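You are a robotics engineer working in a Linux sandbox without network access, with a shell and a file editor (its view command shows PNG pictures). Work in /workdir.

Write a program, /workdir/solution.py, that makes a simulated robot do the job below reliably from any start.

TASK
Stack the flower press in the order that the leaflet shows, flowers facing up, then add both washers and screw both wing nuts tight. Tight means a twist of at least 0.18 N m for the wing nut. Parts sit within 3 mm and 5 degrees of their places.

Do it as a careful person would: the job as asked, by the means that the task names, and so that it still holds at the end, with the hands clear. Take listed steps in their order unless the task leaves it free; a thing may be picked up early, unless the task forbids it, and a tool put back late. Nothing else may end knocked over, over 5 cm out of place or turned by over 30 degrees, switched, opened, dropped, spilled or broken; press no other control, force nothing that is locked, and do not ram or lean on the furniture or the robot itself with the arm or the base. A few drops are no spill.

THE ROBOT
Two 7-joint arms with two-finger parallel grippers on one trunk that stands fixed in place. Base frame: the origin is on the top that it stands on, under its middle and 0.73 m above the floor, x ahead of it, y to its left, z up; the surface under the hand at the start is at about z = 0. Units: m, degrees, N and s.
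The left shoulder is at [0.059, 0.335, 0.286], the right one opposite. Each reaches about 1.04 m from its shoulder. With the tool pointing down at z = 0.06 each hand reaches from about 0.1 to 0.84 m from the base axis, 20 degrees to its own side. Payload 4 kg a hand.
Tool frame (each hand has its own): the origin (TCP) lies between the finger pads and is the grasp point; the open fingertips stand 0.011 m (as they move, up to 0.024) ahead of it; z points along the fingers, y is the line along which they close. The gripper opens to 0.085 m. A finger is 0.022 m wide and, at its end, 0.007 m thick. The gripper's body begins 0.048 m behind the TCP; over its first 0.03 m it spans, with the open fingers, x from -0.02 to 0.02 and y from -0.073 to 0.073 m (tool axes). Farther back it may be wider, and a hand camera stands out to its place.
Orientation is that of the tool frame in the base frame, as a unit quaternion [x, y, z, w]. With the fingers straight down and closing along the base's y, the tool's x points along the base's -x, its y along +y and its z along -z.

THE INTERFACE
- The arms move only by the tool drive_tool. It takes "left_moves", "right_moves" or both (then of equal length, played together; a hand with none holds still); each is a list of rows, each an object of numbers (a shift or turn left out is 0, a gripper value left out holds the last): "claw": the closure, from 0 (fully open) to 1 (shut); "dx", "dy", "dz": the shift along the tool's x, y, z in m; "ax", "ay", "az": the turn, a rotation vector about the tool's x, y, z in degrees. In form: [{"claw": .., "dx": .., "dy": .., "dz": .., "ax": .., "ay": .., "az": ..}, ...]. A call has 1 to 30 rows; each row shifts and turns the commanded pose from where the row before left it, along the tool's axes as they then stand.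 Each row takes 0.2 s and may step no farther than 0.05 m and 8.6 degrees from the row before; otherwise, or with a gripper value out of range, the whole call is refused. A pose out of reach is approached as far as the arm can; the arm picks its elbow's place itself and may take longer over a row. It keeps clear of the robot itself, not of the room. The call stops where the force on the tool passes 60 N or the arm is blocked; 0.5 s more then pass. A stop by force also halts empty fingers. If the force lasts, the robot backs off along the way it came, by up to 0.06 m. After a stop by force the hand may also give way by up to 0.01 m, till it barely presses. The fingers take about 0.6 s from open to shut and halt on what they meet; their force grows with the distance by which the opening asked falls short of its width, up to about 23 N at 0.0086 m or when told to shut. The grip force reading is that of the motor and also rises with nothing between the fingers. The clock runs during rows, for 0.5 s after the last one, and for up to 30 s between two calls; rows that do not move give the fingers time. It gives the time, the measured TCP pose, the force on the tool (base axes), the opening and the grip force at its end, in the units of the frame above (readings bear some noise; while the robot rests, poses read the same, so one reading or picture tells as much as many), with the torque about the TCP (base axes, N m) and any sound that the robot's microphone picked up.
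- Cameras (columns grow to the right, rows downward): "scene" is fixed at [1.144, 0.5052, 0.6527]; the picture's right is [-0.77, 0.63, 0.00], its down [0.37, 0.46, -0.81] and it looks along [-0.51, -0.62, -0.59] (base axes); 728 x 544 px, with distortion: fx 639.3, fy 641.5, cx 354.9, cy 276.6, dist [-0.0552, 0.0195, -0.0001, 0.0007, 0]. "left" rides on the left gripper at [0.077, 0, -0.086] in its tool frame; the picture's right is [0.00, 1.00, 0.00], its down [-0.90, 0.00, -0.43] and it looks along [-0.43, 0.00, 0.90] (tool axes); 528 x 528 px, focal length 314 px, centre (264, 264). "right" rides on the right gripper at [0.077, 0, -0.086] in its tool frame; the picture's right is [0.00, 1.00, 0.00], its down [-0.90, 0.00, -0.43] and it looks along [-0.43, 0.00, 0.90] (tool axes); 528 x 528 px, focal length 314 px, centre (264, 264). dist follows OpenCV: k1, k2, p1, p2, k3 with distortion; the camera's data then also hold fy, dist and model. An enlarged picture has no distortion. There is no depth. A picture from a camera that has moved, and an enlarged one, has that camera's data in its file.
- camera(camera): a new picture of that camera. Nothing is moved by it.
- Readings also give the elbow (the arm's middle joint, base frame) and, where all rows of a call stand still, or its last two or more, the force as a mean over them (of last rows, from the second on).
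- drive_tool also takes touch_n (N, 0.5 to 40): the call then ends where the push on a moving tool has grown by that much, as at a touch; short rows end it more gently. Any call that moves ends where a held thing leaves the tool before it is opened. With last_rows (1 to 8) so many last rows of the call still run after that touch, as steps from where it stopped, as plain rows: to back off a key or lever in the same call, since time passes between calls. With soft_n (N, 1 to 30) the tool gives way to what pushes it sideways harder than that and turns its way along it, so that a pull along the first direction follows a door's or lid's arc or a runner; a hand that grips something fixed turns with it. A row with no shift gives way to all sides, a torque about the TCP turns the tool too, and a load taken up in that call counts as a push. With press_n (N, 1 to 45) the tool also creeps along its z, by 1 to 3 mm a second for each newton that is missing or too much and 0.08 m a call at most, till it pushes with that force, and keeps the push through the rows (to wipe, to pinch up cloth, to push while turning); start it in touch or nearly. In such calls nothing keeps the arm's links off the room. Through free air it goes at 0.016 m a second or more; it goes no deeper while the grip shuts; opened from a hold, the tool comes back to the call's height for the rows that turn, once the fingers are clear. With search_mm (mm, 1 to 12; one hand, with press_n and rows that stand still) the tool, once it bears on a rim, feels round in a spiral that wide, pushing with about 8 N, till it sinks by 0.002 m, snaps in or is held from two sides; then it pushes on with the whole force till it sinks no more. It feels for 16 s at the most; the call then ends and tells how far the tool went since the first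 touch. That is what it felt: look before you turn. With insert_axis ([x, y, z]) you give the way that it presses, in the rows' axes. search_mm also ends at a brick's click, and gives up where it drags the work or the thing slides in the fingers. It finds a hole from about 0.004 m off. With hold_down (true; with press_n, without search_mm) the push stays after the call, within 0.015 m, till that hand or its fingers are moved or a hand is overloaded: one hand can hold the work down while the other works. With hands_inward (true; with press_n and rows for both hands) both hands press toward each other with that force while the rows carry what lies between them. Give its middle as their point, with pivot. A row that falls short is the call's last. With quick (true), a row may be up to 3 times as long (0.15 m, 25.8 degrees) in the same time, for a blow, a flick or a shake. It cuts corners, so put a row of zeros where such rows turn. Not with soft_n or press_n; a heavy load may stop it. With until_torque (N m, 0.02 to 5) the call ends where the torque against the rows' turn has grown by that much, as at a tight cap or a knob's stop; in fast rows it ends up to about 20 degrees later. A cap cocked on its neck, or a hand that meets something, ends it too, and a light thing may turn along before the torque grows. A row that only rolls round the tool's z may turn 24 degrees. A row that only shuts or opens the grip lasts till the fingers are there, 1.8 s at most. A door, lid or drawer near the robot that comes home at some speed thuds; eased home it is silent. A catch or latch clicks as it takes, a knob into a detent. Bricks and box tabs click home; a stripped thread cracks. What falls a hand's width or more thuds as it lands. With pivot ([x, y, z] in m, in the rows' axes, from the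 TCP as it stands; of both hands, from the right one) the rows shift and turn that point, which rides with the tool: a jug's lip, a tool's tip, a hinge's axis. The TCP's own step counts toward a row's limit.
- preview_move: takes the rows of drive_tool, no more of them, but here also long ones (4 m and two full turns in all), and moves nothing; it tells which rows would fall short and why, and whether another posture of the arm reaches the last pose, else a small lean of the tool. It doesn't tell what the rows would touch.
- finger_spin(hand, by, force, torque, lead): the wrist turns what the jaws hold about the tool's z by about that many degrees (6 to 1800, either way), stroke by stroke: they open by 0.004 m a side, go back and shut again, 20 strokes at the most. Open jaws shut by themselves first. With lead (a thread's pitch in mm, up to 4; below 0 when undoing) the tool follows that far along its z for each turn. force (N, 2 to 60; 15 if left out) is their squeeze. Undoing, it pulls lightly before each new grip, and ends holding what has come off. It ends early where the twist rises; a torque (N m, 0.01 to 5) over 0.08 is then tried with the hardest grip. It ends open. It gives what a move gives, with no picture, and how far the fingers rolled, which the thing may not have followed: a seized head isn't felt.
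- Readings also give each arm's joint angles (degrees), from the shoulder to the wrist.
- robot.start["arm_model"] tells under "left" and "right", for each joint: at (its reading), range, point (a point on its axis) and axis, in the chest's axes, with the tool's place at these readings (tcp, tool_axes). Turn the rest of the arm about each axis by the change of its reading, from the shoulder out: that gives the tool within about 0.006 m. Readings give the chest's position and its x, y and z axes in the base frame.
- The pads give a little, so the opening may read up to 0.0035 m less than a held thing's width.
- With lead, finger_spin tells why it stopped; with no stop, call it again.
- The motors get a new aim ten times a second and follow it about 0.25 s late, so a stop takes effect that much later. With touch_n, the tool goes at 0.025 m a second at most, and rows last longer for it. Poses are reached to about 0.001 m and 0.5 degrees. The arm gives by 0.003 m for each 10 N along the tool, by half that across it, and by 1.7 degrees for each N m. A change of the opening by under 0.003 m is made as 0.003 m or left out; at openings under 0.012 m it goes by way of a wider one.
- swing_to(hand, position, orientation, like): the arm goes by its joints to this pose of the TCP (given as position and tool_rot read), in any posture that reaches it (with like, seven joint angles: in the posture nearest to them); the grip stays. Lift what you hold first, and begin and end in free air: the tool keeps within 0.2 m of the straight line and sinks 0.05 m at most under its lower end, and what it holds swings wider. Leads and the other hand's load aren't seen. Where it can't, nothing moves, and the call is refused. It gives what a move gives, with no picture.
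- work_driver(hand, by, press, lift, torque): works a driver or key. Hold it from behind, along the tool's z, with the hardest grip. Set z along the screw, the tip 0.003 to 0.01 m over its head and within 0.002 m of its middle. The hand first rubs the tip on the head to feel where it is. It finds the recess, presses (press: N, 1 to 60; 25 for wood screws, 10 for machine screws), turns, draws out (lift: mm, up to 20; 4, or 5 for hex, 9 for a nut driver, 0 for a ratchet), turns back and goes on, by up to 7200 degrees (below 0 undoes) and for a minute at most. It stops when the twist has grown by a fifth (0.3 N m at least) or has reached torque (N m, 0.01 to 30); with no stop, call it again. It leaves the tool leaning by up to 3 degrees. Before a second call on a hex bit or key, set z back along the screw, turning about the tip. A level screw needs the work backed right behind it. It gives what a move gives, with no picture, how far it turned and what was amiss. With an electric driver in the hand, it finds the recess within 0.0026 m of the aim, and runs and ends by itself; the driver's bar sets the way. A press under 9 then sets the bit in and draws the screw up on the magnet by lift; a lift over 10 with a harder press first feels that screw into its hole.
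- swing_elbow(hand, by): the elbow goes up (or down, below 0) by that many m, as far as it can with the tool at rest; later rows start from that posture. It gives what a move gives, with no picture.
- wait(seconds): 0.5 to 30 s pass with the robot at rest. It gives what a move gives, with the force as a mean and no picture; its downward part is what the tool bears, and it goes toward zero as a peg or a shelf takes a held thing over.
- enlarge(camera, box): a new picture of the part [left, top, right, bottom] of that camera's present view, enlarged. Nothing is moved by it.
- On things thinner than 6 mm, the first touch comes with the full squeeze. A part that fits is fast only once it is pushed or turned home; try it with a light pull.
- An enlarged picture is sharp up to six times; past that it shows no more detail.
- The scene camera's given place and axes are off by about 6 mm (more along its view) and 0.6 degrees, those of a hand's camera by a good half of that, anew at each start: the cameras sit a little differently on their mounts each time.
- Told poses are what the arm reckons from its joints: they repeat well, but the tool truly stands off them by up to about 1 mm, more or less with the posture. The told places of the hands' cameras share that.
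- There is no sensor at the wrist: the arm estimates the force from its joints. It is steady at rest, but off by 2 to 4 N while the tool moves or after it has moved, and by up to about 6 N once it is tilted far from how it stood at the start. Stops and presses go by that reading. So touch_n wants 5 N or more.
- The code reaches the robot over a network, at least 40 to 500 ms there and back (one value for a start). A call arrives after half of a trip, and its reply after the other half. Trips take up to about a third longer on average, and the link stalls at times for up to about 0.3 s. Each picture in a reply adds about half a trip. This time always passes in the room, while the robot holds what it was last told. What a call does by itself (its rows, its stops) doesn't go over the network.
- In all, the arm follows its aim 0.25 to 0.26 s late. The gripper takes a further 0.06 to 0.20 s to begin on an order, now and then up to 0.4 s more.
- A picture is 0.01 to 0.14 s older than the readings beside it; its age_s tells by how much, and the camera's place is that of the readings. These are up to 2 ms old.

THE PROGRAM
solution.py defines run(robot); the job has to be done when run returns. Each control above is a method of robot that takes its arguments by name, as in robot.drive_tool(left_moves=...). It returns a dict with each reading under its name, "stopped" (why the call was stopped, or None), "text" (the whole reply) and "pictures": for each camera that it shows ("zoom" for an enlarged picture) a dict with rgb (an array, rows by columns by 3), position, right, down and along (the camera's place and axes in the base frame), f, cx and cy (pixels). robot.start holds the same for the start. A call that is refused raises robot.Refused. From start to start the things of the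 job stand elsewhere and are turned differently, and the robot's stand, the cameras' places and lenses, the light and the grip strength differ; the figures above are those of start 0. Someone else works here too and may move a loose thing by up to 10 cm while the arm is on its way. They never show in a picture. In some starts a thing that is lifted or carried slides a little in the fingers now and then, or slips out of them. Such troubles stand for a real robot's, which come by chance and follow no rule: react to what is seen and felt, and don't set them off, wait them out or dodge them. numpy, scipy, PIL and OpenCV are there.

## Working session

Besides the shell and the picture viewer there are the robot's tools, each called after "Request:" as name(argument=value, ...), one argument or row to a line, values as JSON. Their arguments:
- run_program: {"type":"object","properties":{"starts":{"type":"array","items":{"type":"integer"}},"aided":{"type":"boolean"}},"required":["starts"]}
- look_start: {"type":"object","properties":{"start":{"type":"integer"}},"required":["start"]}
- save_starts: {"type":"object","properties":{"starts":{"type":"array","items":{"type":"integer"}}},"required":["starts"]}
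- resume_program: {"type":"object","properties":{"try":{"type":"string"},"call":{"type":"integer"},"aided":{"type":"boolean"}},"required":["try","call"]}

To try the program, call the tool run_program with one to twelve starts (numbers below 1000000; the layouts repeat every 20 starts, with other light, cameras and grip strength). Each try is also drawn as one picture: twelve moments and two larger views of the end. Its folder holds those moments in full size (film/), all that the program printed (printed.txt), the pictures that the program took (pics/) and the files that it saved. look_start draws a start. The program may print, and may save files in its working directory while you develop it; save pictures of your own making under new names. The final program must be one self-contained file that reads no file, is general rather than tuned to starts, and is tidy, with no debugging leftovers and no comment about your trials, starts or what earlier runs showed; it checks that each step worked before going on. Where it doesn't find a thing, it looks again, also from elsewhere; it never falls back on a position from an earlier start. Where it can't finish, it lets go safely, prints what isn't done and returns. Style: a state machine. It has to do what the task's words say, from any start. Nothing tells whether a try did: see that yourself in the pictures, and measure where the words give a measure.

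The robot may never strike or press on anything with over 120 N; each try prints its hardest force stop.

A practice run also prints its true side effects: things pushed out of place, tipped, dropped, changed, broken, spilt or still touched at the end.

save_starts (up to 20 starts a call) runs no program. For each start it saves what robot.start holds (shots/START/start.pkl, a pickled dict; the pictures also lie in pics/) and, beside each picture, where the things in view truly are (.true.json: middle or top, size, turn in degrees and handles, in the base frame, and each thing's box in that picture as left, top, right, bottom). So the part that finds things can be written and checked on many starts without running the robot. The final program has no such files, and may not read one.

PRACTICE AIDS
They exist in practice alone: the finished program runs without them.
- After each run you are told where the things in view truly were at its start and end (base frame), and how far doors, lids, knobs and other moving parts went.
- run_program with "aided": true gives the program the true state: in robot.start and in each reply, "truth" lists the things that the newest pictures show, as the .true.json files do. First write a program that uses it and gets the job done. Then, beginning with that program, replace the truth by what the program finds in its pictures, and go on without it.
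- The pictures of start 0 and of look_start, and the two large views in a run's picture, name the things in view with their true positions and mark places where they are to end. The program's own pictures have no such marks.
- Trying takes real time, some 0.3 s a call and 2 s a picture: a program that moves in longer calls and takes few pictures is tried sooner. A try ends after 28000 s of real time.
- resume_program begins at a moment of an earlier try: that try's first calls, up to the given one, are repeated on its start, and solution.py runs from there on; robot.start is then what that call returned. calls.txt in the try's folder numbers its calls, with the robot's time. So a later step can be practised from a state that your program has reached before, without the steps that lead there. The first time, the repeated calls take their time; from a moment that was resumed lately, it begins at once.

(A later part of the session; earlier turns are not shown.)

```bash
cd /workdir && cat dev/p2_vision.py
```

```text
# ---------------------------------------------------------------- vision

def balanced(rgb, gains):
    """Colours with a cast taken out; a channel that was burnt out is made as bright as the brightest."""
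    burnt, rgb = np.clip((rgb - 235) / 18, 0, 1), rgb * np.float32(gains)
    return rgb + burnt * (rgb.max(-1, keepdims=True) - rgb)


class View:
    """A picture with the camera that took it. `mount` corrects the camera's told place, `gains` its colours."""

    def __init__(self, picture, mount=None, gains=1.0):
        axes = np.column_stack([picture["right"], picture["down"], picture["along"]])
        self.told = rigid(Rotation.from_matrix(axes).as_matrix(), picture["position"])
        self.mount = np.eye(4) if mount is None else mount
        self.focal = np.array([picture["f"], picture.get("fy", picture["f"])], float)
        self.centre = np.array([picture["cx"], picture["cy"]], float)
        self.dist = picture.get("dist")
        self.rgb = balanced(cv2.GaussianBlur(np.asarray(picture["rgb"], np.float32), (0, 0), 0.7), gains)
        self.size = np.array(self.rgb.shape[1::-1])
        self.clear = np.ones(self.rgb.shape[:2], np.float32)
        self.tool = None

    @property
    def frame(self):
        return self.told @ self.mount

    def project(self, points):
        local = apply(invert(self.frame), points)
        flat = local[..., :2] / np.maximum(local[..., 2:], 1e-3)
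        if self.dist is not None:
            r2 = np.minimum((flat ** 2).sum(-1, keepdims=True), 1.0)
            flat = flat * (1 + self.dist[0] * r2 + self.dist[1] * r2 ** 2)
        return flat * self.focal + self.centre

    def pixels_per_metre(self, point):
        return self.focal[0] / max(apply(invert(self.frame), point)[2], 0.02)

    def at_level(self, point, z):
        """The place at another height that lies on the same line of sight as a point."""
        eye = self.frame[:3, 3]
        return eye + (point - eye) * (eye[2] - z) / (eye[2] - point[2])

    def settle(self, frame, z, tolerance):
        """One picture tells little of distance: a fitted frame that is near an expected height is put at it."""
        return rigid(frame[:3, :3], self.at_level(frame[:3, 3], z)) if abs(frame[2, 3] - z) < tolerance else frame

    def without(self, *bodies):
        """The same picture, but searches leave out what lies behind the convex bodies with these corners."""
        view = copy.copy(self)
        view.clear = self.clear.copy()
        for corners in bodies:
            outline = np.clip(self.project(corners), -2e4, 2e4).astype(np.int32)
            cv2.fillConvexPoly(view.clear, cv2.convexHull(outline), 0.0)
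        return view

    def sample(self, pixels):
        """Colours at a 2-D array of pixel places, and whether each place is in clear view."""
        places = np.clip(pixels - 0.5, -1e4, 1e4).astype(np.float32)
        colours = cv2.remap(self.rgb, places, None, cv2.INTER_LINEAR, borderMode=cv2.BORDER_REPLICATE)
        return colours, cv2.remap(self.clear, places, None, cv2.INTER_LINEAR) > 0.99

    def sees(self, points):
        return self.sample(self.project(np.atleast_2d(points))[None])[1][0]


class Patch:
    """A picture redrawn to scale on a rectangle in the xy plane of a frame."""

    def __init__(self, view, frame, size, pitch):
        self.frame, self.pitch = frame, pitch
        counts = [int(round(s / pitch / 2)) for s in size]
        self.x, self.y = np.meshgrid(*[np.arange(-n, n + 1) * pitch for n in counts])
        self.points = apply(frame, np.stack([self.x, self.y, 0 * self.x], -1))
        self.rgb, self.seen = view.sample(view.project(self.points))

    def colour(self, where=True):
        chosen = self.seen & where
        return np.median(self.rgb[chosen], axis=0) if chosen.any() else np.zeros(3)


def log_colour(rgb):
    return np.log(rgb + 12.0)


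def shifted(image, dx, dy):
    """The image as seen from a place dx, dy pixels farther on."""
    return cv2.warpAffine(image, np.float32([[1, 0, -dx], [0, 1, -dy]]), image.shape[1::-1])


def best_peaks(score, floor, spacing, most):
    """Rows and columns of the highest separate peaks of a score map."""
    score = score.copy()
    for _ in range(most):
        row, column = np.unravel_index(np.argmax(score), score.shape)
        if score[row, column] < floor:
            return
        yield row, column
        cv2.circle(score, (int(column), int(row)), int(spacing), -1e9, -1)


def find_rectangle(patch, feature, size, contrast):
    """The rectangle of this size inside which the feature stands out most: (score, centre, yaw)."""
    rows, columns = patch.seen.shape
    side = int(np.hypot(rows, columns)) + 2
    length, width = size[0] / patch.pitch, size[1] / patch.pitch
    layers = np.dstack([feature(patch.rgb), patch.seen]).astype(np.float32)
    best = np.full((rows, columns), -1.0, np.float32)
    best_angle = np.zeros((rows, columns))
    for angle in np.arange(0.0, 180.0, 2.0):
        turn = cv2.getRotationMatrix2D(((columns - 1) / 2, (rows - 1) / 2), angle, 1.0)
        turn[:, 2] += (side - columns) / 2, (side - rows) / 2
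        turned = cv2.warpAffine(layers, turn, (side, side))
        sides = []
        for dx, dy, span, offset in ((0, 1, (int(length), 1), width / 2), (1, 0, (1, int(width)), length / 2)):
            ahead, behind = shifted(turned, 2 * dx, 2 * dy), shifted(turned, -2 * dx, -2 * dy)
            rise = (ahead[..., 0] - behind[..., 0]) * (ahead[..., 1] * behind[..., 1] > 0.99)
            rise = cv2.blur(np.clip(rise / contrast, -1, 1), span)
            sides += [shifted(rise, -offset * dx, -offset * dy), -shifted(rise, offset * dx, offset * dy)]
        score = 0.3 * (sides[0] + sides[1]) + 0.2 * (sides[2] + sides[3])
        score = cv2.warpAffine(score, turn, (columns, rows), flags=cv2.INTER_LINEAR | cv2.WARP_INVERSE_MAP)
        best_angle[score > best] = angle
        best = np.maximum(best, score)
    peak = np.unravel_index(best.argmax(), best.shape)
    return float(best[peak]), patch.points[peak], bearing(patch.frame[:3, 0]) + best_angle[peak]


def edge_directions(patch):
    """Cosine and sine of twice each edge's direction, highest on the crest of clear edges."""
    light = log_colour(patch.rgb)
    gx, gy = (cv2.Sobel(light, cv2.CV_32F, *order, scale=0.125) for order in ((1, 0), (0, 1)))
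    xx, xy, yy = (gx * gx).sum(-1), (gx * gy).sum(-1), (gy * gy).sum(-1)
    seen = cv2.erode(patch.seen.astype(np.float32), np.ones((3, 3)))
    weight = seen / (0.6 * (xx + yy) + cv2.GaussianBlur(xx + yy, (0, 0), 3.5) + 0.008 ** 2)
    return (xx - yy) * weight, 2 * xy * weight


def cast_flat(points, eye):
    """Where points appear in the xy plane when seen from the eye."""
    return (eye + (points - eye) * (eye[2] / (eye[2] - points[..., 2:])))[..., :2]


def outline_scores(view, outline, frame, size, pitch, yaws=(0.0,)):
    """Slide an outline over a region of the frame's xy plane; scores are about 1 where edges bear it out.

    Gives the region's patch and, for each place in it, the best score and the yaw that gave it.
    """
    eye = apply(invert(frame), view.frame[:3, 3])
    half = int(np.linalg.norm(cast_flat(outline[0], eye), axis=1).max() / pitch) + 2
    patch = Patch(view, frame, np.add(size, 2 * half * pitch), pitch)
    fields = edge_directions(patch)
    best, best_yaw = np.zeros((2, *patch.seen.shape), np.float32)
    for yaw in yaws:
        flat, ahead = (cast_flat(apply(level_frame(0 * UP, yaw), points), eye) / pitch
                       for points in (outline[0], outline[0] + 1e-4 * outline[2]))
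        tx, ty = unit(ahead - flat).T
        score = 0.0
        for field, weights in zip(fields, (ty * ty - tx * tx, -2 * tx * ty)):
            kernel = np.zeros((2 * half + 1, 2 * half + 1), np.float32)
            for corner in itertools.product((0, 1), repeat=2):
                cells = np.floor(flat).astype(int) + corner
                np.add.at(kernel, tuple((cells + half).T[::-1]), weights * np.prod(1 - np.abs(flat - cells), axis=1))
            score = score + cv2.filter2D(field, -1, kernel / len(flat))
        best_yaw[score > best] = yaw + bearing(frame[:3, 0])
        best = np.maximum(best, score)
    return patch, best * (np.abs(patch.x) <= size[0] / 2) * (np.abs(patch.y) <= size[1] / 2), best_yaw


def seek(view, outline, guess, radius, pitch):
    """The place, level with a guess and near it, where an outline fits best, and its score."""
    patch, score, _ = outline_scores(view, outline, level_frame(guess, 0.0), (2 * radius, 2 * radius), pitch)
    peak = np.unravel_index(score.argmax(), score.shape)
    near = np.hypot(patch.x - patch.x[peak], patch.y - patch.y[peak]) < 4 * pitch
    crest = np.maximum(score - 0.7 * score[peak], 1e-9) * near
    return (patch.points * crest[..., None]).sum((0, 1)) / crest.sum(), float(score[peak])


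def match_edges(view, points, normals, reach, feature=None):
    """Look along each outline normal for the edge.

    With a feature, the edge is its steepest outward fall; without, the innermost strong
    change of colour. Gives the edge pixels, the normals in the picture and which were found.
    """
    pixels = view.project(points)
    tangents = unit(view.project(points + 1e-4 * normals[1]) - pixels)
    across = tangents[:, ::-1] * [1, -1]
    outward = view.project(points + 1e-4 * normals[0]) - pixels
    across *= np.where((across * outward).sum(-1, keepdims=True) < 0, -1, 1)
    scale = view.pixels_per_metre(points.mean(0))
    span = int(max(reach * scale, 2.0) * 2) + 2
    steps = np.arange(-span, span + 1) / 2
    line = pixels[:, None] + steps[None, :, None] * across[:, None]
    looks = [view.sample(line + side * tangents[:, None]) for side in (-1.5, 0.0, 1.5)]
    colours = np.mean([look[0] for look in looks], axis=0)
    if feature is None:
        strength = np.linalg.norm(colours[:, 2:] - colours[:, :-2], axis=-1) / (colours.mean((1, 2))[:, None] + 20)
    else:
        values = feature(colours)
        strength = values[:, :-2] - values[:, 2:]
    inner = strength[:, 1:-1]
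    crest = (inner >= strength[:, :-2]) & (inner > strength[:, 2:]) & (inner > 0.035)
    crest &= inner >= (0.45 if feature is None else 0.999) * (inner * crest).max(1, keepdims=True)
    index = crest.argmax(1) + 1
    before, here, after = (strength[np.arange(len(points)), index + k] for k in (-1, 0, 1))
    offset = steps[index + 1] + 0.25 * (after - before) / np.maximum(2 * here - before - after, 1e-6)
    seen = looks[1][1].all(1)
    return pixels + offset[:, None] * across, across, crest.any(1) & seen, seen


def fit_outline(views, outline, frame, spread, reaches, feature=None):
    """Move a frame until the outline that rides on it lies on the edges in the pictures.

    `outline` is (points, outward normals, tangents) in the frame; `spread` says how far the
    frame may be off along and about its own axes. Gives the frame and its support: the share
    of the outline in sight that edges bear out, or 0 if too little of it is in sight.
    """
    points, directions = outline[0], np.array(outline[1:])
    spread, step = np.asarray(spread, float), np.zeros(6)

    def misses(scaled, matches):
        placed = apply(frame @ nudge(scaled * spread), points)
        return [((view.project(placed) - edge) * across).sum(-1)
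                for view, (edge, across, _, _) in zip(views, matches)]

    for reach in reaches:
        now = frame @ nudge(step * spread)
        matches = [match_edges(view, apply(now, points), directions @ now[:3, :3].T, reach, feature)
                   for view in views]
        slack = [max(0.5, reach * view.pixels_per_metre(now[:3, 3]) / 5) for view in views]

        def residuals(scaled):
            parts = [(miss / s)[match[2]] for miss, s, match in zip(misses(scaled, matches), slack, matches)]
            errors = np.concatenate(parts)
            return np.concatenate([np.sign(errors) * np.sqrt(np.log1p(errors ** 2)), scaled])

        step = least_squares(residuals, step, max_nfev=15).x
    borne = [match[2] & (np.abs(miss) < 2.5 * s) for miss, s, match in zip(misses(step, matches), slack, matches)]
    seen = np.any([match[3] for match in matches], axis=0)
    frame = frame @ nudge(step * spread)
    show(views, points, frame, np.where(seen, np.any(borne, axis=0), np.nan))
    return frame, float(np.any(borne, axis=0)[seen].mean()) if seen.mean() > 0.35 else 0.0


def rectangle_outline(size, hole_places=()):
    """Edge of a rectangle about the origin, and the rims of the holes in it."""
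    x, y = size[0] / 2, size[1] / 2
    pairs = [((t * x, s * y, 0), (0, s, 0)) for s in (1, -1) for t in np.linspace(-0.96, 0.96, 36)]
    pairs += [((s * x, t * y, 0), (s, 0, 0)) for s in (1, -1) for t in np.linspace(-0.9, 0.9, 16)]
    pairs += [(p + (place, 0, 0), -n) for place in hole_places for p, n in zip(*ring(HOLE_RADIUS, 20))]
    points, normals = np.array(pairs, float).transpose(1, 0, 2)
    return points, normals, np.cross(UP, normals)


def ring_outline(radius, bore=None):
    """Outline of a flat disc, or of a ring if it has a bore."""
    points, normals = ring(radius, 60)
    if bore:
        rim, outward = ring(bore, 30)
        points, normals = np.vstack([points, rim]), np.vstack([normals, -outward])
    return points, normals, np.cross(UP, normals)
```

```bash
cd /workdir && cat dev/p3_parts.py
```

```text
# ---------------------------------------------------------------- the board and the leaflet

def blueness(rgb):
    return log_colour(rgb) @ np.float32([0.0, -1.0, 1.0])


def whiteness(rgb):
    return log_colour(rgb).min(-1)


def find_board(view):
    """Frame of the blue board, x along it and y toward the robot."""
    patch = Patch(view, level_frame((0.5, 0.0, BOARD_Z), 0.0), (1.1, 1.4), 0.005)
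    score, middle, yaw = find_rectangle(patch, blueness, BOARD_SIZE, 0.12)
    if score < 0.4:
        raise Setback("the board is not in sight")
    return level_frame(middle, yaw if heading(yaw + 90) @ middle < 0 else yaw + 180)


def board_margin(board, points):
    """How far inside the board's edge points lie, as seen from above."""
    return (np.divide(BOARD_SIZE, 2) - np.abs(apply(invert(board), points)[..., :2])).min(-1)


def board_colour_in(view, board):
    """The board's colour in a picture; the colours of the parts are judged against it."""
    patch = Patch(view, board, np.subtract(BOARD_SIZE, 0.04), 0.004)
    if patch.seen.sum() < 50:
        raise Setback("the board is not in sight")
    tone = log_colour(patch.rgb) @ np.float32([0.87, -0.13, -0.73])
    return patch.colour(tone < np.percentile(tone[patch.seen], 35))


def colour_gains(view, board):
    """Factors for red, green and blue that give the board its true tint in a picture."""
    gains = BOARD_COLOUR / np.maximum(board_colour_in(view, board), 1.0)
    return gains / np.prod(gains) ** (1 / 3)


class Ground:
    """Where the board is bare, as far as a picture shows it."""

    PITCH = 0.0015

    def __init__(self, view, board):
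        self.board = board
        patch = Patch(view, board, BOARD_SIZE, self.PITCH)
        red, _, blue = np.moveaxis(log_colour(patch.rgb) - log_colour(board_colour_in(view, board)), -1, 0)
        taken = np.uint8(patch.seen & (board_margin(board, patch.points) > 0.01) & (red - blue > 0.3))
        taken = cv2.morphologyEx(taken, cv2.MORPH_OPEN, np.ones((2, 2), np.uint8))
        self.distance = cv2.distanceTransform(1 - taken, cv2.DIST_L2, 5) * self.PITCH

    def clearance(self, points):
        """Level distance from each point to the nearest thing on the board."""
        cells = apply(invert(self.board), points)[..., 1::-1] / self.PITCH + np.array(self.distance.shape) // 2
        cells = np.clip(cells.round().astype(int), 0, np.array(self.distance.shape) - 1)
        return self.distance[cells[..., 0], cells[..., 1]]


def leaflet_sheet(leaflet):
    """Frame in the middle of the printed sheet, from the frame at the middle of its foot."""
    return leaflet @ nudge([0, 0, 0, LEAFLET_SLOPE, 0, 0]) @ level_frame((0, LEAFLET_SIZE[1] / 2, 0), 0.0)


def fit_leaflet(view, leaflet, spread, reaches):
    sheet = leaflet_sheet(np.eye(4))
    points, normals, tangents = rectangle_outline(LEAFLET_SIZE)
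    outline = apply(sheet, points), normals @ sheet[:3, :3].T, tangents @ sheet[:3, :3].T
    return fit_outline([view], outline, leaflet, spread, reaches, whiteness)


def find_leaflet(view, board):
    """Frame of the leaflet, which stands along the edge of the board that is nearer to the robot."""
    fits = []
    for distance in (0.01, 0.05):
        foot = board @ level_frame((0, BOARD_SIZE[1] / 2 + distance, -BOARD_Z), 0.0)
        patch = Patch(view, leaflet_sheet(foot), (0.9, 0.45), 0.004)
        _, centre, _ = find_rectangle(patch, whiteness, LEAFLET_SIZE, 0.25)
        guess = translated(foot, view.at_level(centre, patch.frame[2, 3]) - patch.frame[:3, 3])
        fits.append(fit_leaflet(view, guess, (0.04, 0.04, 0.01, 0.01, 0.01, 0.08), (0.03, 0.02, 0.01, 0.005)))
    frame, support = max(fits, key=lambda fit: fit[1])
    if support < 0.6:
        raise Setback("the leaflet is not in sight")
    return frame


def flower_in(patch, paper, least):
    """The flower that a patch shows on paper of this colour, and its pixels; None if they are too few."""
    red, green, blue = np.moveaxis(log_colour(patch.rgb) - log_colour(paper), -1, 0)
    tints = {"fern": (green - red > 0.07) & (green - blue > 0.12),
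             "poppy": (red - green > 0.45) & (np.abs(green - blue) < 0.5 * (red - green)),
             "marigold": (green - blue > 0.45) & (red > green) & (red - green < 0.45 * (green - blue)),
             "lavender": (blue - green > 0.18) & (red > green)}
    shares = {kind: (tint & patch.seen).mean() * (0.3 if kind == "fern" else 1.0) for kind, tint in tints.items()}
    kind = max(shares, key=shares.get)
    return (kind, tints[kind] & patch.seen) if shares[kind] >= least else (None, None)


def leaflet_cell(step):
    """Middle of a step's picture on the sheet; the steps are counted from 0."""
    row, column = divmod(step, 5)
    return np.array([(column - 2) * LEAFLET_CELL[0], LEAFLET_TOP_ROW - row * LEAFLET_CELL[1], 0.0])


def leaflet_rules():
    """Outline of the lines between the leaflet's steps, where no drawing comes near them."""
    x, y = np.divide(LEAFLET_CELL, 2) - 0.0007
    pairs = [(leaflet_cell(step) + (t, -y, 0), (0, -1, 0)) for step in range(10) for t in np.linspace(-0.012, 0.004, 6)]
    pairs += [(leaflet_cell(step) + (x, t, 0), (1, 0, 0)) for step in range(10) if step % 5 < 4 for t in (0.017, 0.019, 0.021)]
    points, normals = np.array(pairs, float).transpose(1, 0, 2)
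    return points, normals, np.cross(UP, normals)


def read_order(view, leaflet):
    """The parts that the leaflet's steps lay on the base, from the first to the last."""
    leaflet, _ = fit_leaflet(view, leaflet, (0.01, 0.01, 0.01, 0.01, 0.01, 0.03), (0.008, 0.004, 0.002))
    ruled, support = fit_outline([view], leaflet_rules(), leaflet_sheet(leaflet), (0.005, 0.005, 0.002, 0.01, 0.01, 0.01),
                                 (0.007, 0.004, 0.002), whiteness)
    sheet = ruled if support > 0.75 else leaflet_sheet(leaflet)
    order, redness = [], []
    for step in range(1, len(KIT) + 1):
        cell = sheet @ level_frame(leaflet_cell(step), 0.0)
        paper = Patch(view, cell @ level_frame((-0.008, 0.027, 0.0), 0.0), (0.02, 0.012), 0.001).colour()
        part = Patch(view, cell @ level_frame((0.0, 0.0003 * step - 0.0012, 0.0), -12.0), (0.052, 0.011), 0.0005)
        red, green, blue = log_colour(part.colour(np.abs(part.x) > 0.02)) - log_colour(paper)
        on_paper = red - blue < 0.35
        order.append(flower_in(part, paper, 0.03)[0] if on_paper else "spacer")
        redness.append(0.0 if on_paper else red - green)
    order[int(np.argmax(redness))] = "lid"
    if Counter(order) != Counter(KIT):
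        raise Setback("the leaflet cannot be read from here")
    return order


# ---------------------------------------------------------------- the plates

HOLES = np.array([(HOLE_X, 0.0, 0.0), (-HOLE_X, 0.0, 0.0)])
PLATE_EDGE = rectangle_outline(PLATE_SIZE)
PLATE_EDGE_AND_HOLES = rectangle_outline(PLATE_SIZE, (HOLE_X, -HOLE_X))
MATERIAL = {"base": "wood", "lid": "wood", "spacer": "card", **dict.fromkeys(FLOWERS, "paper")}


@dataclass(eq=False)
class Part:
    """A loose part as it was last seen.

    The frame of a plate or washer lies in its top face, a plate's with x toward the head of its
    print. `under` is the kind of plate that lies on it.
    """
    kind: str
    frame: np.ndarray
    score: float = 1.0
    under: str = None
    view: View = None

    @property
    def centre(self):
        return nut_middle(self.frame) if self.kind == "nut" else self.frame[:3, 3]

    @property
    def yaw(self):
        return bearing(self.frame[:3, 0])

    def corners(self, margin=0.0):
        """Points whose hull holds the part with a margin."""
        if self.kind == "nut":
            points = np.vstack(nut_bodies())
        elif self.kind == "washer":
            points = np.vstack([ring(WASHER_RADIUS, 16, z)[0] for z in (0.0, -WASHER_THICKNESS)])
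        else:
            points = box_corners(*np.outer(PLATE_SIZE, (0.5, -0.5)), (0.0, -THICKNESS[self.kind]))
        return apply(self.frame, points + margin * np.sign(points - points.mean(0)))

    def overlap(self, other, margin=0.0):
        """What share of a plate's area two plates have in common as seen from above, and its middle."""
        x, y = np.add(PLATE_SIZE, margin) / 2
        corners = [apply(p.frame, [(x, y, 0), (-x, y, 0), (-x, -y, 0), (x, -y, 0)])[:, :2] for p in (self, other)]
        area, common = cv2.intersectConvexConvex(*[np.float32(c * 1000) for c in corners])
        if area <= 0:
            return 0.0, None
        return area / 1e6 / np.prod(PLATE_SIZE), at_height(common.reshape(-1, 2).mean(0) / 1000, self.centre[2])

    def is_same(self, other):
        """Whether two sightings of plates have too much in common to be of two plates."""
        return self.overlap(other)[0] > (0.45 if MATERIAL[self.kind] == MATERIAL[other.kind] else 0.8)


def material_of(colours, board_colour):
    """The material that each colour stands for, whether in shade or with a sheen; "" for none."""
    red, green, blue = np.moveaxis(log_colour(colours) - log_colour(board_colour), -1, 0)
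    tests = {"": (red - blue < 0.1) | (red < -0.4), "wood": red - green - 0.6 * (green - blue) > 0.165,
             "card": green - blue > 0.27, "paper": red > 0.1}
    return np.select(list(tests.values()), list(tests), "")


def name_plate(view, frame, board_colour):
    """Tell from its colours which part lies in a frame (None if none), and by how much to turn the frame to its head."""
    whole, middle = (Patch(view, frame, (length, 0.048), 0.001) for length in (0.152, 0.112))
    margin = whole.seen & ((np.abs(whole.y) > 0.019) | (np.abs(whole.x) > 0.056))
    ground = whole.colour(margin)
    material = material_of(ground, board_colour)
    if material == "" or middle.seen.mean() < 0.7 or (material_of(whole.rgb[margin], board_colour) == material).mean() < 0.6:
        return None, 0.0
    if material == "paper":
        kind, printed = flower_in(middle, ground, 0.02)
    else:
        red = log_colour(middle.rgb)[..., 0]
        printed = middle.seen & (np.abs(middle.y) < 0.016) & (red < np.minimum(red[3:7].mean(0), red[-7:-3].mean(0)) - 0.17)
        kind = "lid" if printed.mean() > 0.08 else "spacer" if material == "card" else "base"
    if kind in (None, "spacer", "base"):
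        return kind, 0.0
    along, aside = middle.x[printed], np.abs(middle.y[printed])
    lead = -np.cov(along, aside)[0, 1] if kind in ("fern", "lid") else np.median(along)
    return kind, 0.0 if lead > 0 else 180.0


def find_plates(view, frame, size, board_colour):
    """The plates that lie about in a frame's xy plane within a region of it, the clearest first."""
    patch, score, yaws = outline_scores(view, PLATE_EDGE, frame, size, 0.002, np.arange(0.0, 180.0, 2.0))
    plates = []
    for peak in best_peaks(score, 0.55, 0.02 / patch.pitch, 40):
        kind, turn = name_plate(view, level_frame(patch.points[peak], yaws[peak]), board_colour)
        if kind is None:
            continue
        plate = Part(kind, level_frame(patch.points[peak], yaws[peak] + turn), float(score[peak]))
        if not any(plate.is_same(other) for other in plates):
            plates.append(plate)
    return plates


def fit_plate(view, frame, spread, close_ups=()):
    frame, _ = fit_outline([view], PLATE_EDGE, frame, spread, (0.007, 0.004, 0.002))
    return fit_outline([view, *close_ups], PLATE_EDGE_AND_HOLES, frame, spread, (0.002, 0.001))


def find_held_plate(view, frame, spread):
    """The frame of a plate that may have slid in the fingers."""
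    slides = [(0, 0, 0), (0.01, 0, 0), (-0.01, 0, 0), (0, 0, -0.005), (0.02, 0, 0), (-0.02, 0, 0)]
    turns = [(0, 0.2, 0), (0, -0.2, 0), (-frame[2, 1], 0, 0)]
    guesses = [frame @ nudge([*slide, 0, 0, 0]) for slide in slides] + [frame @ nudge([0, 0, 0, *turn]) for turn in turns]
    return max((fit_plate(view, guess, spread) for guess in guesses), key=lambda fit: fit[1])[0]


def measure_plates(view, spot, size, levels, board):
    """The plates that lie around a spot at about these heights, each in the place that its edges give."""
    board_colour, fits, plates = board_colour_in(view, board), [], []
    for z in levels:
        for plate in find_plates(view, level_frame(at_height(spot, z), 0.0), (size, size), board_colour):
            frame, support = fit_plate(view, plate.frame, (0.01, 0.01, 0.015, 0.08, 0.1, 0.05))
            kind, turn = name_plate(view, frame, board_colour)
            if kind is not None and support > 0.62:
                fits.append(Part(kind, frame @ level_frame(0 * UP, turn), support + plate.score))
    for plate in sorted(fits, key=lambda fit: -fit.score):
        if not any(plate.is_same(other) for other in plates):
            plates.append(plate)
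    for pair in itertools.combinations(plates, 2):
        common, middle = pair[0].overlap(pair[1], 0.002)
        if common > 0:
            there = material_of(Patch(view, level_frame(middle, 0.0), (0.012, 0.012), 0.001).colour(), board_colour)
            lower, upper = sorted(pair, key=lambda p: (common > 0.1 and MATERIAL[p.kind] == there, p.centre[2]))
            lower.under = upper.kind
    return plates


# ---------------------------------------------------------------- bolts and washers

def bolt_outline(toward_eye):
    """A bolt's flat top, the far side of its chamfer and the upper end of its shank."""
    level = unit(at_height(toward_eye, 0.0))
    rim, outward = ring(BOLT_RADIUS, 90, -BOLT_CHAMFER)
    far = outward @ level < 0
    sideways = np.repeat([np.cross(UP, level), np.cross(level, UP)], 16, axis=0)
    flanks = BOLT_RADIUS * sideways - np.outer(BOLT_CHAMFER + np.tile(np.linspace(0, 0.005, 16), 2), UP)
    parts = [ring_outline(BOLT_FLAT_RADIUS), (rim[far], outward[far], np.cross(UP, outward[far])),
             (flanks, sideways, [UP] * len(flanks))]
    return tuple(np.vstack(part) for part in zip(*parts))


def find_bolt(view, guess, radius, scales=(1.0,)):
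    """The middle of a bolt's top near a guess, or None. It may look larger or smaller by the scales."""
    guess = at_height(guess, BOLT_TOP_Z)
    points, *directions = bolt_outline(view.frame[:3, 3] - guess)
    place, score = max((seek(view, (scale * points, *directions), guess, radius, 0.00012) for scale in scales),
                       key=lambda found: found[1])
    return place if score > 0.48 else None


def bolt_top(press, end):
    return at_height(apply(press, (end * HOLE_X, 0, 0)), BOLT_TOP_Z)


def press_between(tops):
    """Frame of the press, on the board, from its two bolt tops."""
    return level_frame(at_height((tops[0] + tops[1]) / 2, BOARD_Z), bearing(tops[0] - tops[1]))


def fit_mount(sightings, press):
    """Where a hand's camera really sits, from sightings (view, end, pixel) of the bolt tops.

    Gives the correction to its told place, the frame of the press and the worst miss left.
    """
    spread = np.array(3 * [0.0035] + 3 * [np.radians(0.35)])

    def press_at(numbers):
        return press @ level_frame((numbers[6] / 1000, numbers[7] / 1000, 0.0), numbers[8])

    def misses(numbers):
        errors = []
        for view, end, pixel in sightings:
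            view.mount, top = nudge(numbers[:6] * spread), bolt_top(press_at(numbers), end)
            errors += list((view.project(top) - pixel) / view.pixels_per_metre(top))
        return np.array(errors)

    numbers = least_squares(lambda n: np.concatenate([misses(n) / 0.0003, n[:6]]), np.zeros(9)).x
    return nudge(numbers[:6] * spread), press_at(numbers), np.abs(misses(numbers)).max()


WASHER_OUTLINE = ring_outline(WASHER_RADIUS, WASHER_BORE)


def find_washers(view, frame, size, pitch=0.0007):
    """What looks like a washer in a region of a frame's xy plane."""
    patch, score, _ = outline_scores(view, WASHER_OUTLINE, frame, size, pitch)
    return [Part("washer", level_frame(patch.points[peak], 0.0), float(score[peak]))
            for peak in best_peaks(score, 0.5, 0.015 / pitch, 4)]


def fit_washer(view, frame, spread):
    return fit_outline([view], WASHER_OUTLINE, frame, (*spread, 1e-4), (0.003, 0.0015, 0.0007))


def measure_washer(views, guess, floor):
    """The frame of the loose washer near a guess, and its support, from close pictures, the newest first.

    It lies flat on a rail or on the floor, or it leans; which way it leans takes two pictures to tell.
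    """
    def rated(frame, support):
        supports = [support] + [fit_washer(older, frame, (0.002, 0.002, 0.002, 0.005, 0.005))[1] for older in views[1:]]
        return np.mean(supports) - min(tilt_of(frame) / 100, 0.04 + abs(tilt_of(frame) - 30) / 1000), frame, support

    view = views[0]
    middle, _ = seek(view, WASHER_OUTLINE, guess, 0.006, 0.00015)
    flat, support = fit_washer(view, level_frame(middle, 0.0), (0.004, 0.004, 0.008, 0.03, 0.03))
    for z in (RAIL_Z, floor):
        flat = view.settle(flat, z + WASHER_THICKNESS, 0.003)
    fits = [rated(flat, support)]
    for yaw in range(0, 360, 45) if fits[0][0] < 0.8 or tilt_of(flat) > 4 else ():
        leaning = level_frame(middle, yaw) @ nudge([0, 0, 0, 0, 0.5, 0])
        fits.append(rated(*fit_washer(view, leaning, (0.004, 0.004, 0.004, 0.2, 0.15))))
    return max(fits, key=lambda fit: fit[0])[1:]


# ---------------------------------------------------------------- wing nuts

def brassiness(rgb):
    red, green, blue = np.moveaxis(log_colour(rgb), -1, 0)
    return np.minimum(2 * green - red - blue, red - blue)


def gleam(rgb):
    """High on brass, also where it glares white."""
    return np.maximum(brassiness(rgb), (rgb[..., :2].min(-1) - 195) / 50)


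def nut_bodies():
    """Corners of the hub and the two wings. The nut's z is its axis, from the hub's foot up; x runs along the wings."""
    hub = np.vstack([ring(HUB_RADIUS, 32, z)[0] for z in (0.0, HUB_HEIGHT)])
    return [hub] + [np.array([(side * x, y, z) for x, z in WING_OUTLINE for y in (-0.0014, 0.0014)]) for side in (1, -1)]


def nut_outline(frame, eye):
    """A wing nut's silhouette in its own frame, as seen from the eye."""
    eye = apply(invert(frame), eye)
    across = np.linalg.svd(eye[None])[2][1:].T

    def flat(points):
        return ((points - eye) @ across / ((points - eye) @ -unit(eye))[..., None] * 1000).astype(np.float32)

    bodies = nut_bodies()
    hulls = [body[cv2.convexHull(flat(body), returnPoints=False)[:, 0]] for body in bodies]
    samples = []
    for hull in hulls:
        others = [flat(other) for other in hulls if other is not hull]
        for a, b in zip(hull, np.roll(hull, -1, axis=0)):
            normal = unit(np.cross(b - a, a - eye))
            normal *= np.sign(normal @ (a - hull.mean(0)))
            count = int(np.ceil(np.linalg.norm(np.cross(b - a, unit(eye))) / 0.0012))
            for point in a + np.outer((np.arange(count) + 0.5) / count, b - a):
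                if all(cv2.pointPolygonTest(other, flat(point + 0.0003 * normal).tolist(), False) < 0 for other in others):
                    samples.append((point, normal, unit(b - a)))
    return tuple(np.array(samples).transpose(1, 0, 2))


def fit_nut(view, frame, spread, feature=brassiness):
    support = 0.0
    for reach in (0.003, 0.0015, 0.0008):
        frame, support = fit_outline([view], nut_outline(frame, view.frame[:3, 3]), frame, spread, [reach], feature)
    return frame, support


def nut_middle(nut):
    return apply(nut, HUB_HEIGHT * UP)


# A loose nut stands on its hub, lies on its side, or leans on its hub and wings.
NUT_STANDING = np.eye(4)
NUT_LYING = rigid([[0, 0, 1], [1, 0, 0], [0, 1, 0]], (-HUB_HEIGHT, 0, HUB_RADIUS))
NUT_ON_WINGS = translated(nudge([0, 0, 0, 0, np.radians(29), 0]) @ NUT_LYING, 0.0013 * UP)
NUT_RESTS = (NUT_STANDING, NUT_LYING, NUT_ON_WINGS)


def brass_in(patch):
    return (np.clip((brassiness(patch.rgb) - 0.25) / 0.25, 0, 1) * patch.seen).astype(np.float32)


def match_nut(view, place, rest, pitch):
    """The best (overlap, frame) of a nut that rests in a given way near a place, by brass and its glare."""
    half = int(0.04 / pitch)
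    patch = Patch(view, level_frame(place, 0.0), (0.12, 0.12), pitch)
    brass, eye, matches = brass_in(patch), view.frame[:3, 3] - place, []
    glare = np.float32((patch.rgb[..., :2].min(-1) > 225) | (patch.rgb.min(-1) > 195)) * patch.seen * (1 - brass)
    for yaw in range(0, 180 if rest is NUT_STANDING else 360, 8):
        nut = level_frame(0 * UP, yaw) @ rest
        shape = np.zeros((2 * half + 1, 2 * half + 1), np.float32)
        for body in nut_bodies():
            corners = (cast_flat(apply(nut, body), eye) / pitch + half) * 16
            cv2.fillConvexPoly(shape, cv2.convexHull(corners.astype(np.int32)), 1.0, shift=4)
        around = cv2.dilate(shape, np.ones((17, 17)))
        common, covered = (cv2.filter2D(brass, -1, kernel) for kernel in (shape, around))
        shining = np.minimum(cv2.filter2D(glare, -1, shape), 2.5 * common)
        overlap = (common + shining) / (shape.sum() + covered - common) * (np.hypot(patch.x, patch.y) < 0.02)
        best = np.unravel_index(overlap.argmax(), overlap.shape)
        matches.append((float(overlap[best]), translated(nut, patch.points[best])))
    return max(matches, key=lambda match: match[0])


def find_nuts(view, frame, size, pitch=0.0008):
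    """What looks like a wing nut on a region of a frame's xy plane."""
    patch = Patch(view, frame, size, pitch)
    blobs = best_peaks(cv2.GaussianBlur(brass_in(patch), (0, 0), 0.008 / pitch), 0.04, 0.03 / pitch, 6)
    nuts = []
    for peak in blobs:
        overlap, nut = max((match_nut(view, patch.points[peak], rest, pitch) for rest in NUT_RESTS), key=lambda match: match[0])
        if overlap > 0.3 and all(gap(nut_middle(nut), other.centre) > 0.012 for other in nuts):
            nuts.append(Part("nut", nut, overlap))
    return nuts


def measure_nut(view, place):
    """The frame of the loose nut that rests near a place, from a close picture, and its support."""
    fits = []
    for rest in NUT_RESTS:
        overlap, nut = match_nut(view, place, rest, 0.0006)
        if rest is NUT_STANDING:
            guesses, spread = [nut], (0.003, 0.003, 0.001, 0.02, 0.02, 0.15)
        else:
            guesses = [nut @ level_frame(0 * UP, roll) for roll in (0, 18, -18)]
            spread = (0.003, 0.001, 0.003, 0.05, 0.15, 0.1)
        for guess in guesses:
            frame, support = fit_nut(view, guess, spread, gleam)
            frame = view.settle(frame, nut[2, 3], 0.004 if rest is NUT_STANDING else 0.0)
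            fits.append((support + 0.5 * overlap - abs(tilt_of(frame) - tilt_of(rest)) / 100, frame, support))
    return max(fits, key=lambda fit: fit[0])[1:]


def find_held_nut(view, in_hand):
    """The frame of a nut that may have slid or tipped between the fingers, and its support."""
    middle = translated(np.eye(4), HUB_HEIGHT / 2 * UP)
    slides = [(0, 0, 0), (0.003, 0, 0), (-0.003, 0, 0), (0, 0, -0.003)]
    guesses = [nudge([*slide, 0, 0, 0]) for slide in slides] + [middle @ nudge([0, 0, 0, 0, dip, 0]) @ invert(middle) for dip in (0.25, -0.25)]
    fits = [fit_nut(view, view.tool @ in_hand @ guess, (0.002, 0.001, 0.002, 0.02, 0.1, 0.1)) for guess in guesses]
    return max(fits, key=lambda fit: fit[1])


def find_nut_on_bolt(view, top, seat):
    """The frame of the nut that sits on a bolt, or None. The bolt's top, seen in its bore, tells how high it sits."""
    fits = []
    for z in np.linspace(seat, BOLT_TOP_Z - 0.002, 3):
        overlap, nut = match_nut(view, at_height(top, z), NUT_STANDING, 0.0006)
        for place in (nut[:3, 3], at_height(top, z)) if overlap > 0.3 else ():
            frame, support = fit_nut(view, rigid(nut[:3, :3], place), (0.0015, 0.0015, 0.003, 0.01, 0.01, 0.15))
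            fits.append((support - 10 * gap(frame[:3, 3], top), frame))
    merit, frame = max(fits, key=lambda fit: fit[0], default=(0.0, None))
    if merit < 0.5 or frame[2, 3] < seat - 0.004:
        return None
    flat, score = seek(view, ring_outline(BOLT_FLAT_RADIUS), at_height(frame[:3, 3], BOLT_TOP_Z), 0.002, 0.0001)
    sight = nut_middle(frame) - view.frame[:3, 3]
    if score > 0.55 and gap(sight, 0 * UP) > 0.02:
        frame = translated(frame, sight * ((flat - nut_middle(frame))[:2] @ sight[:2]) / (sight[:2] @ sight[:2]))
    return frame
```

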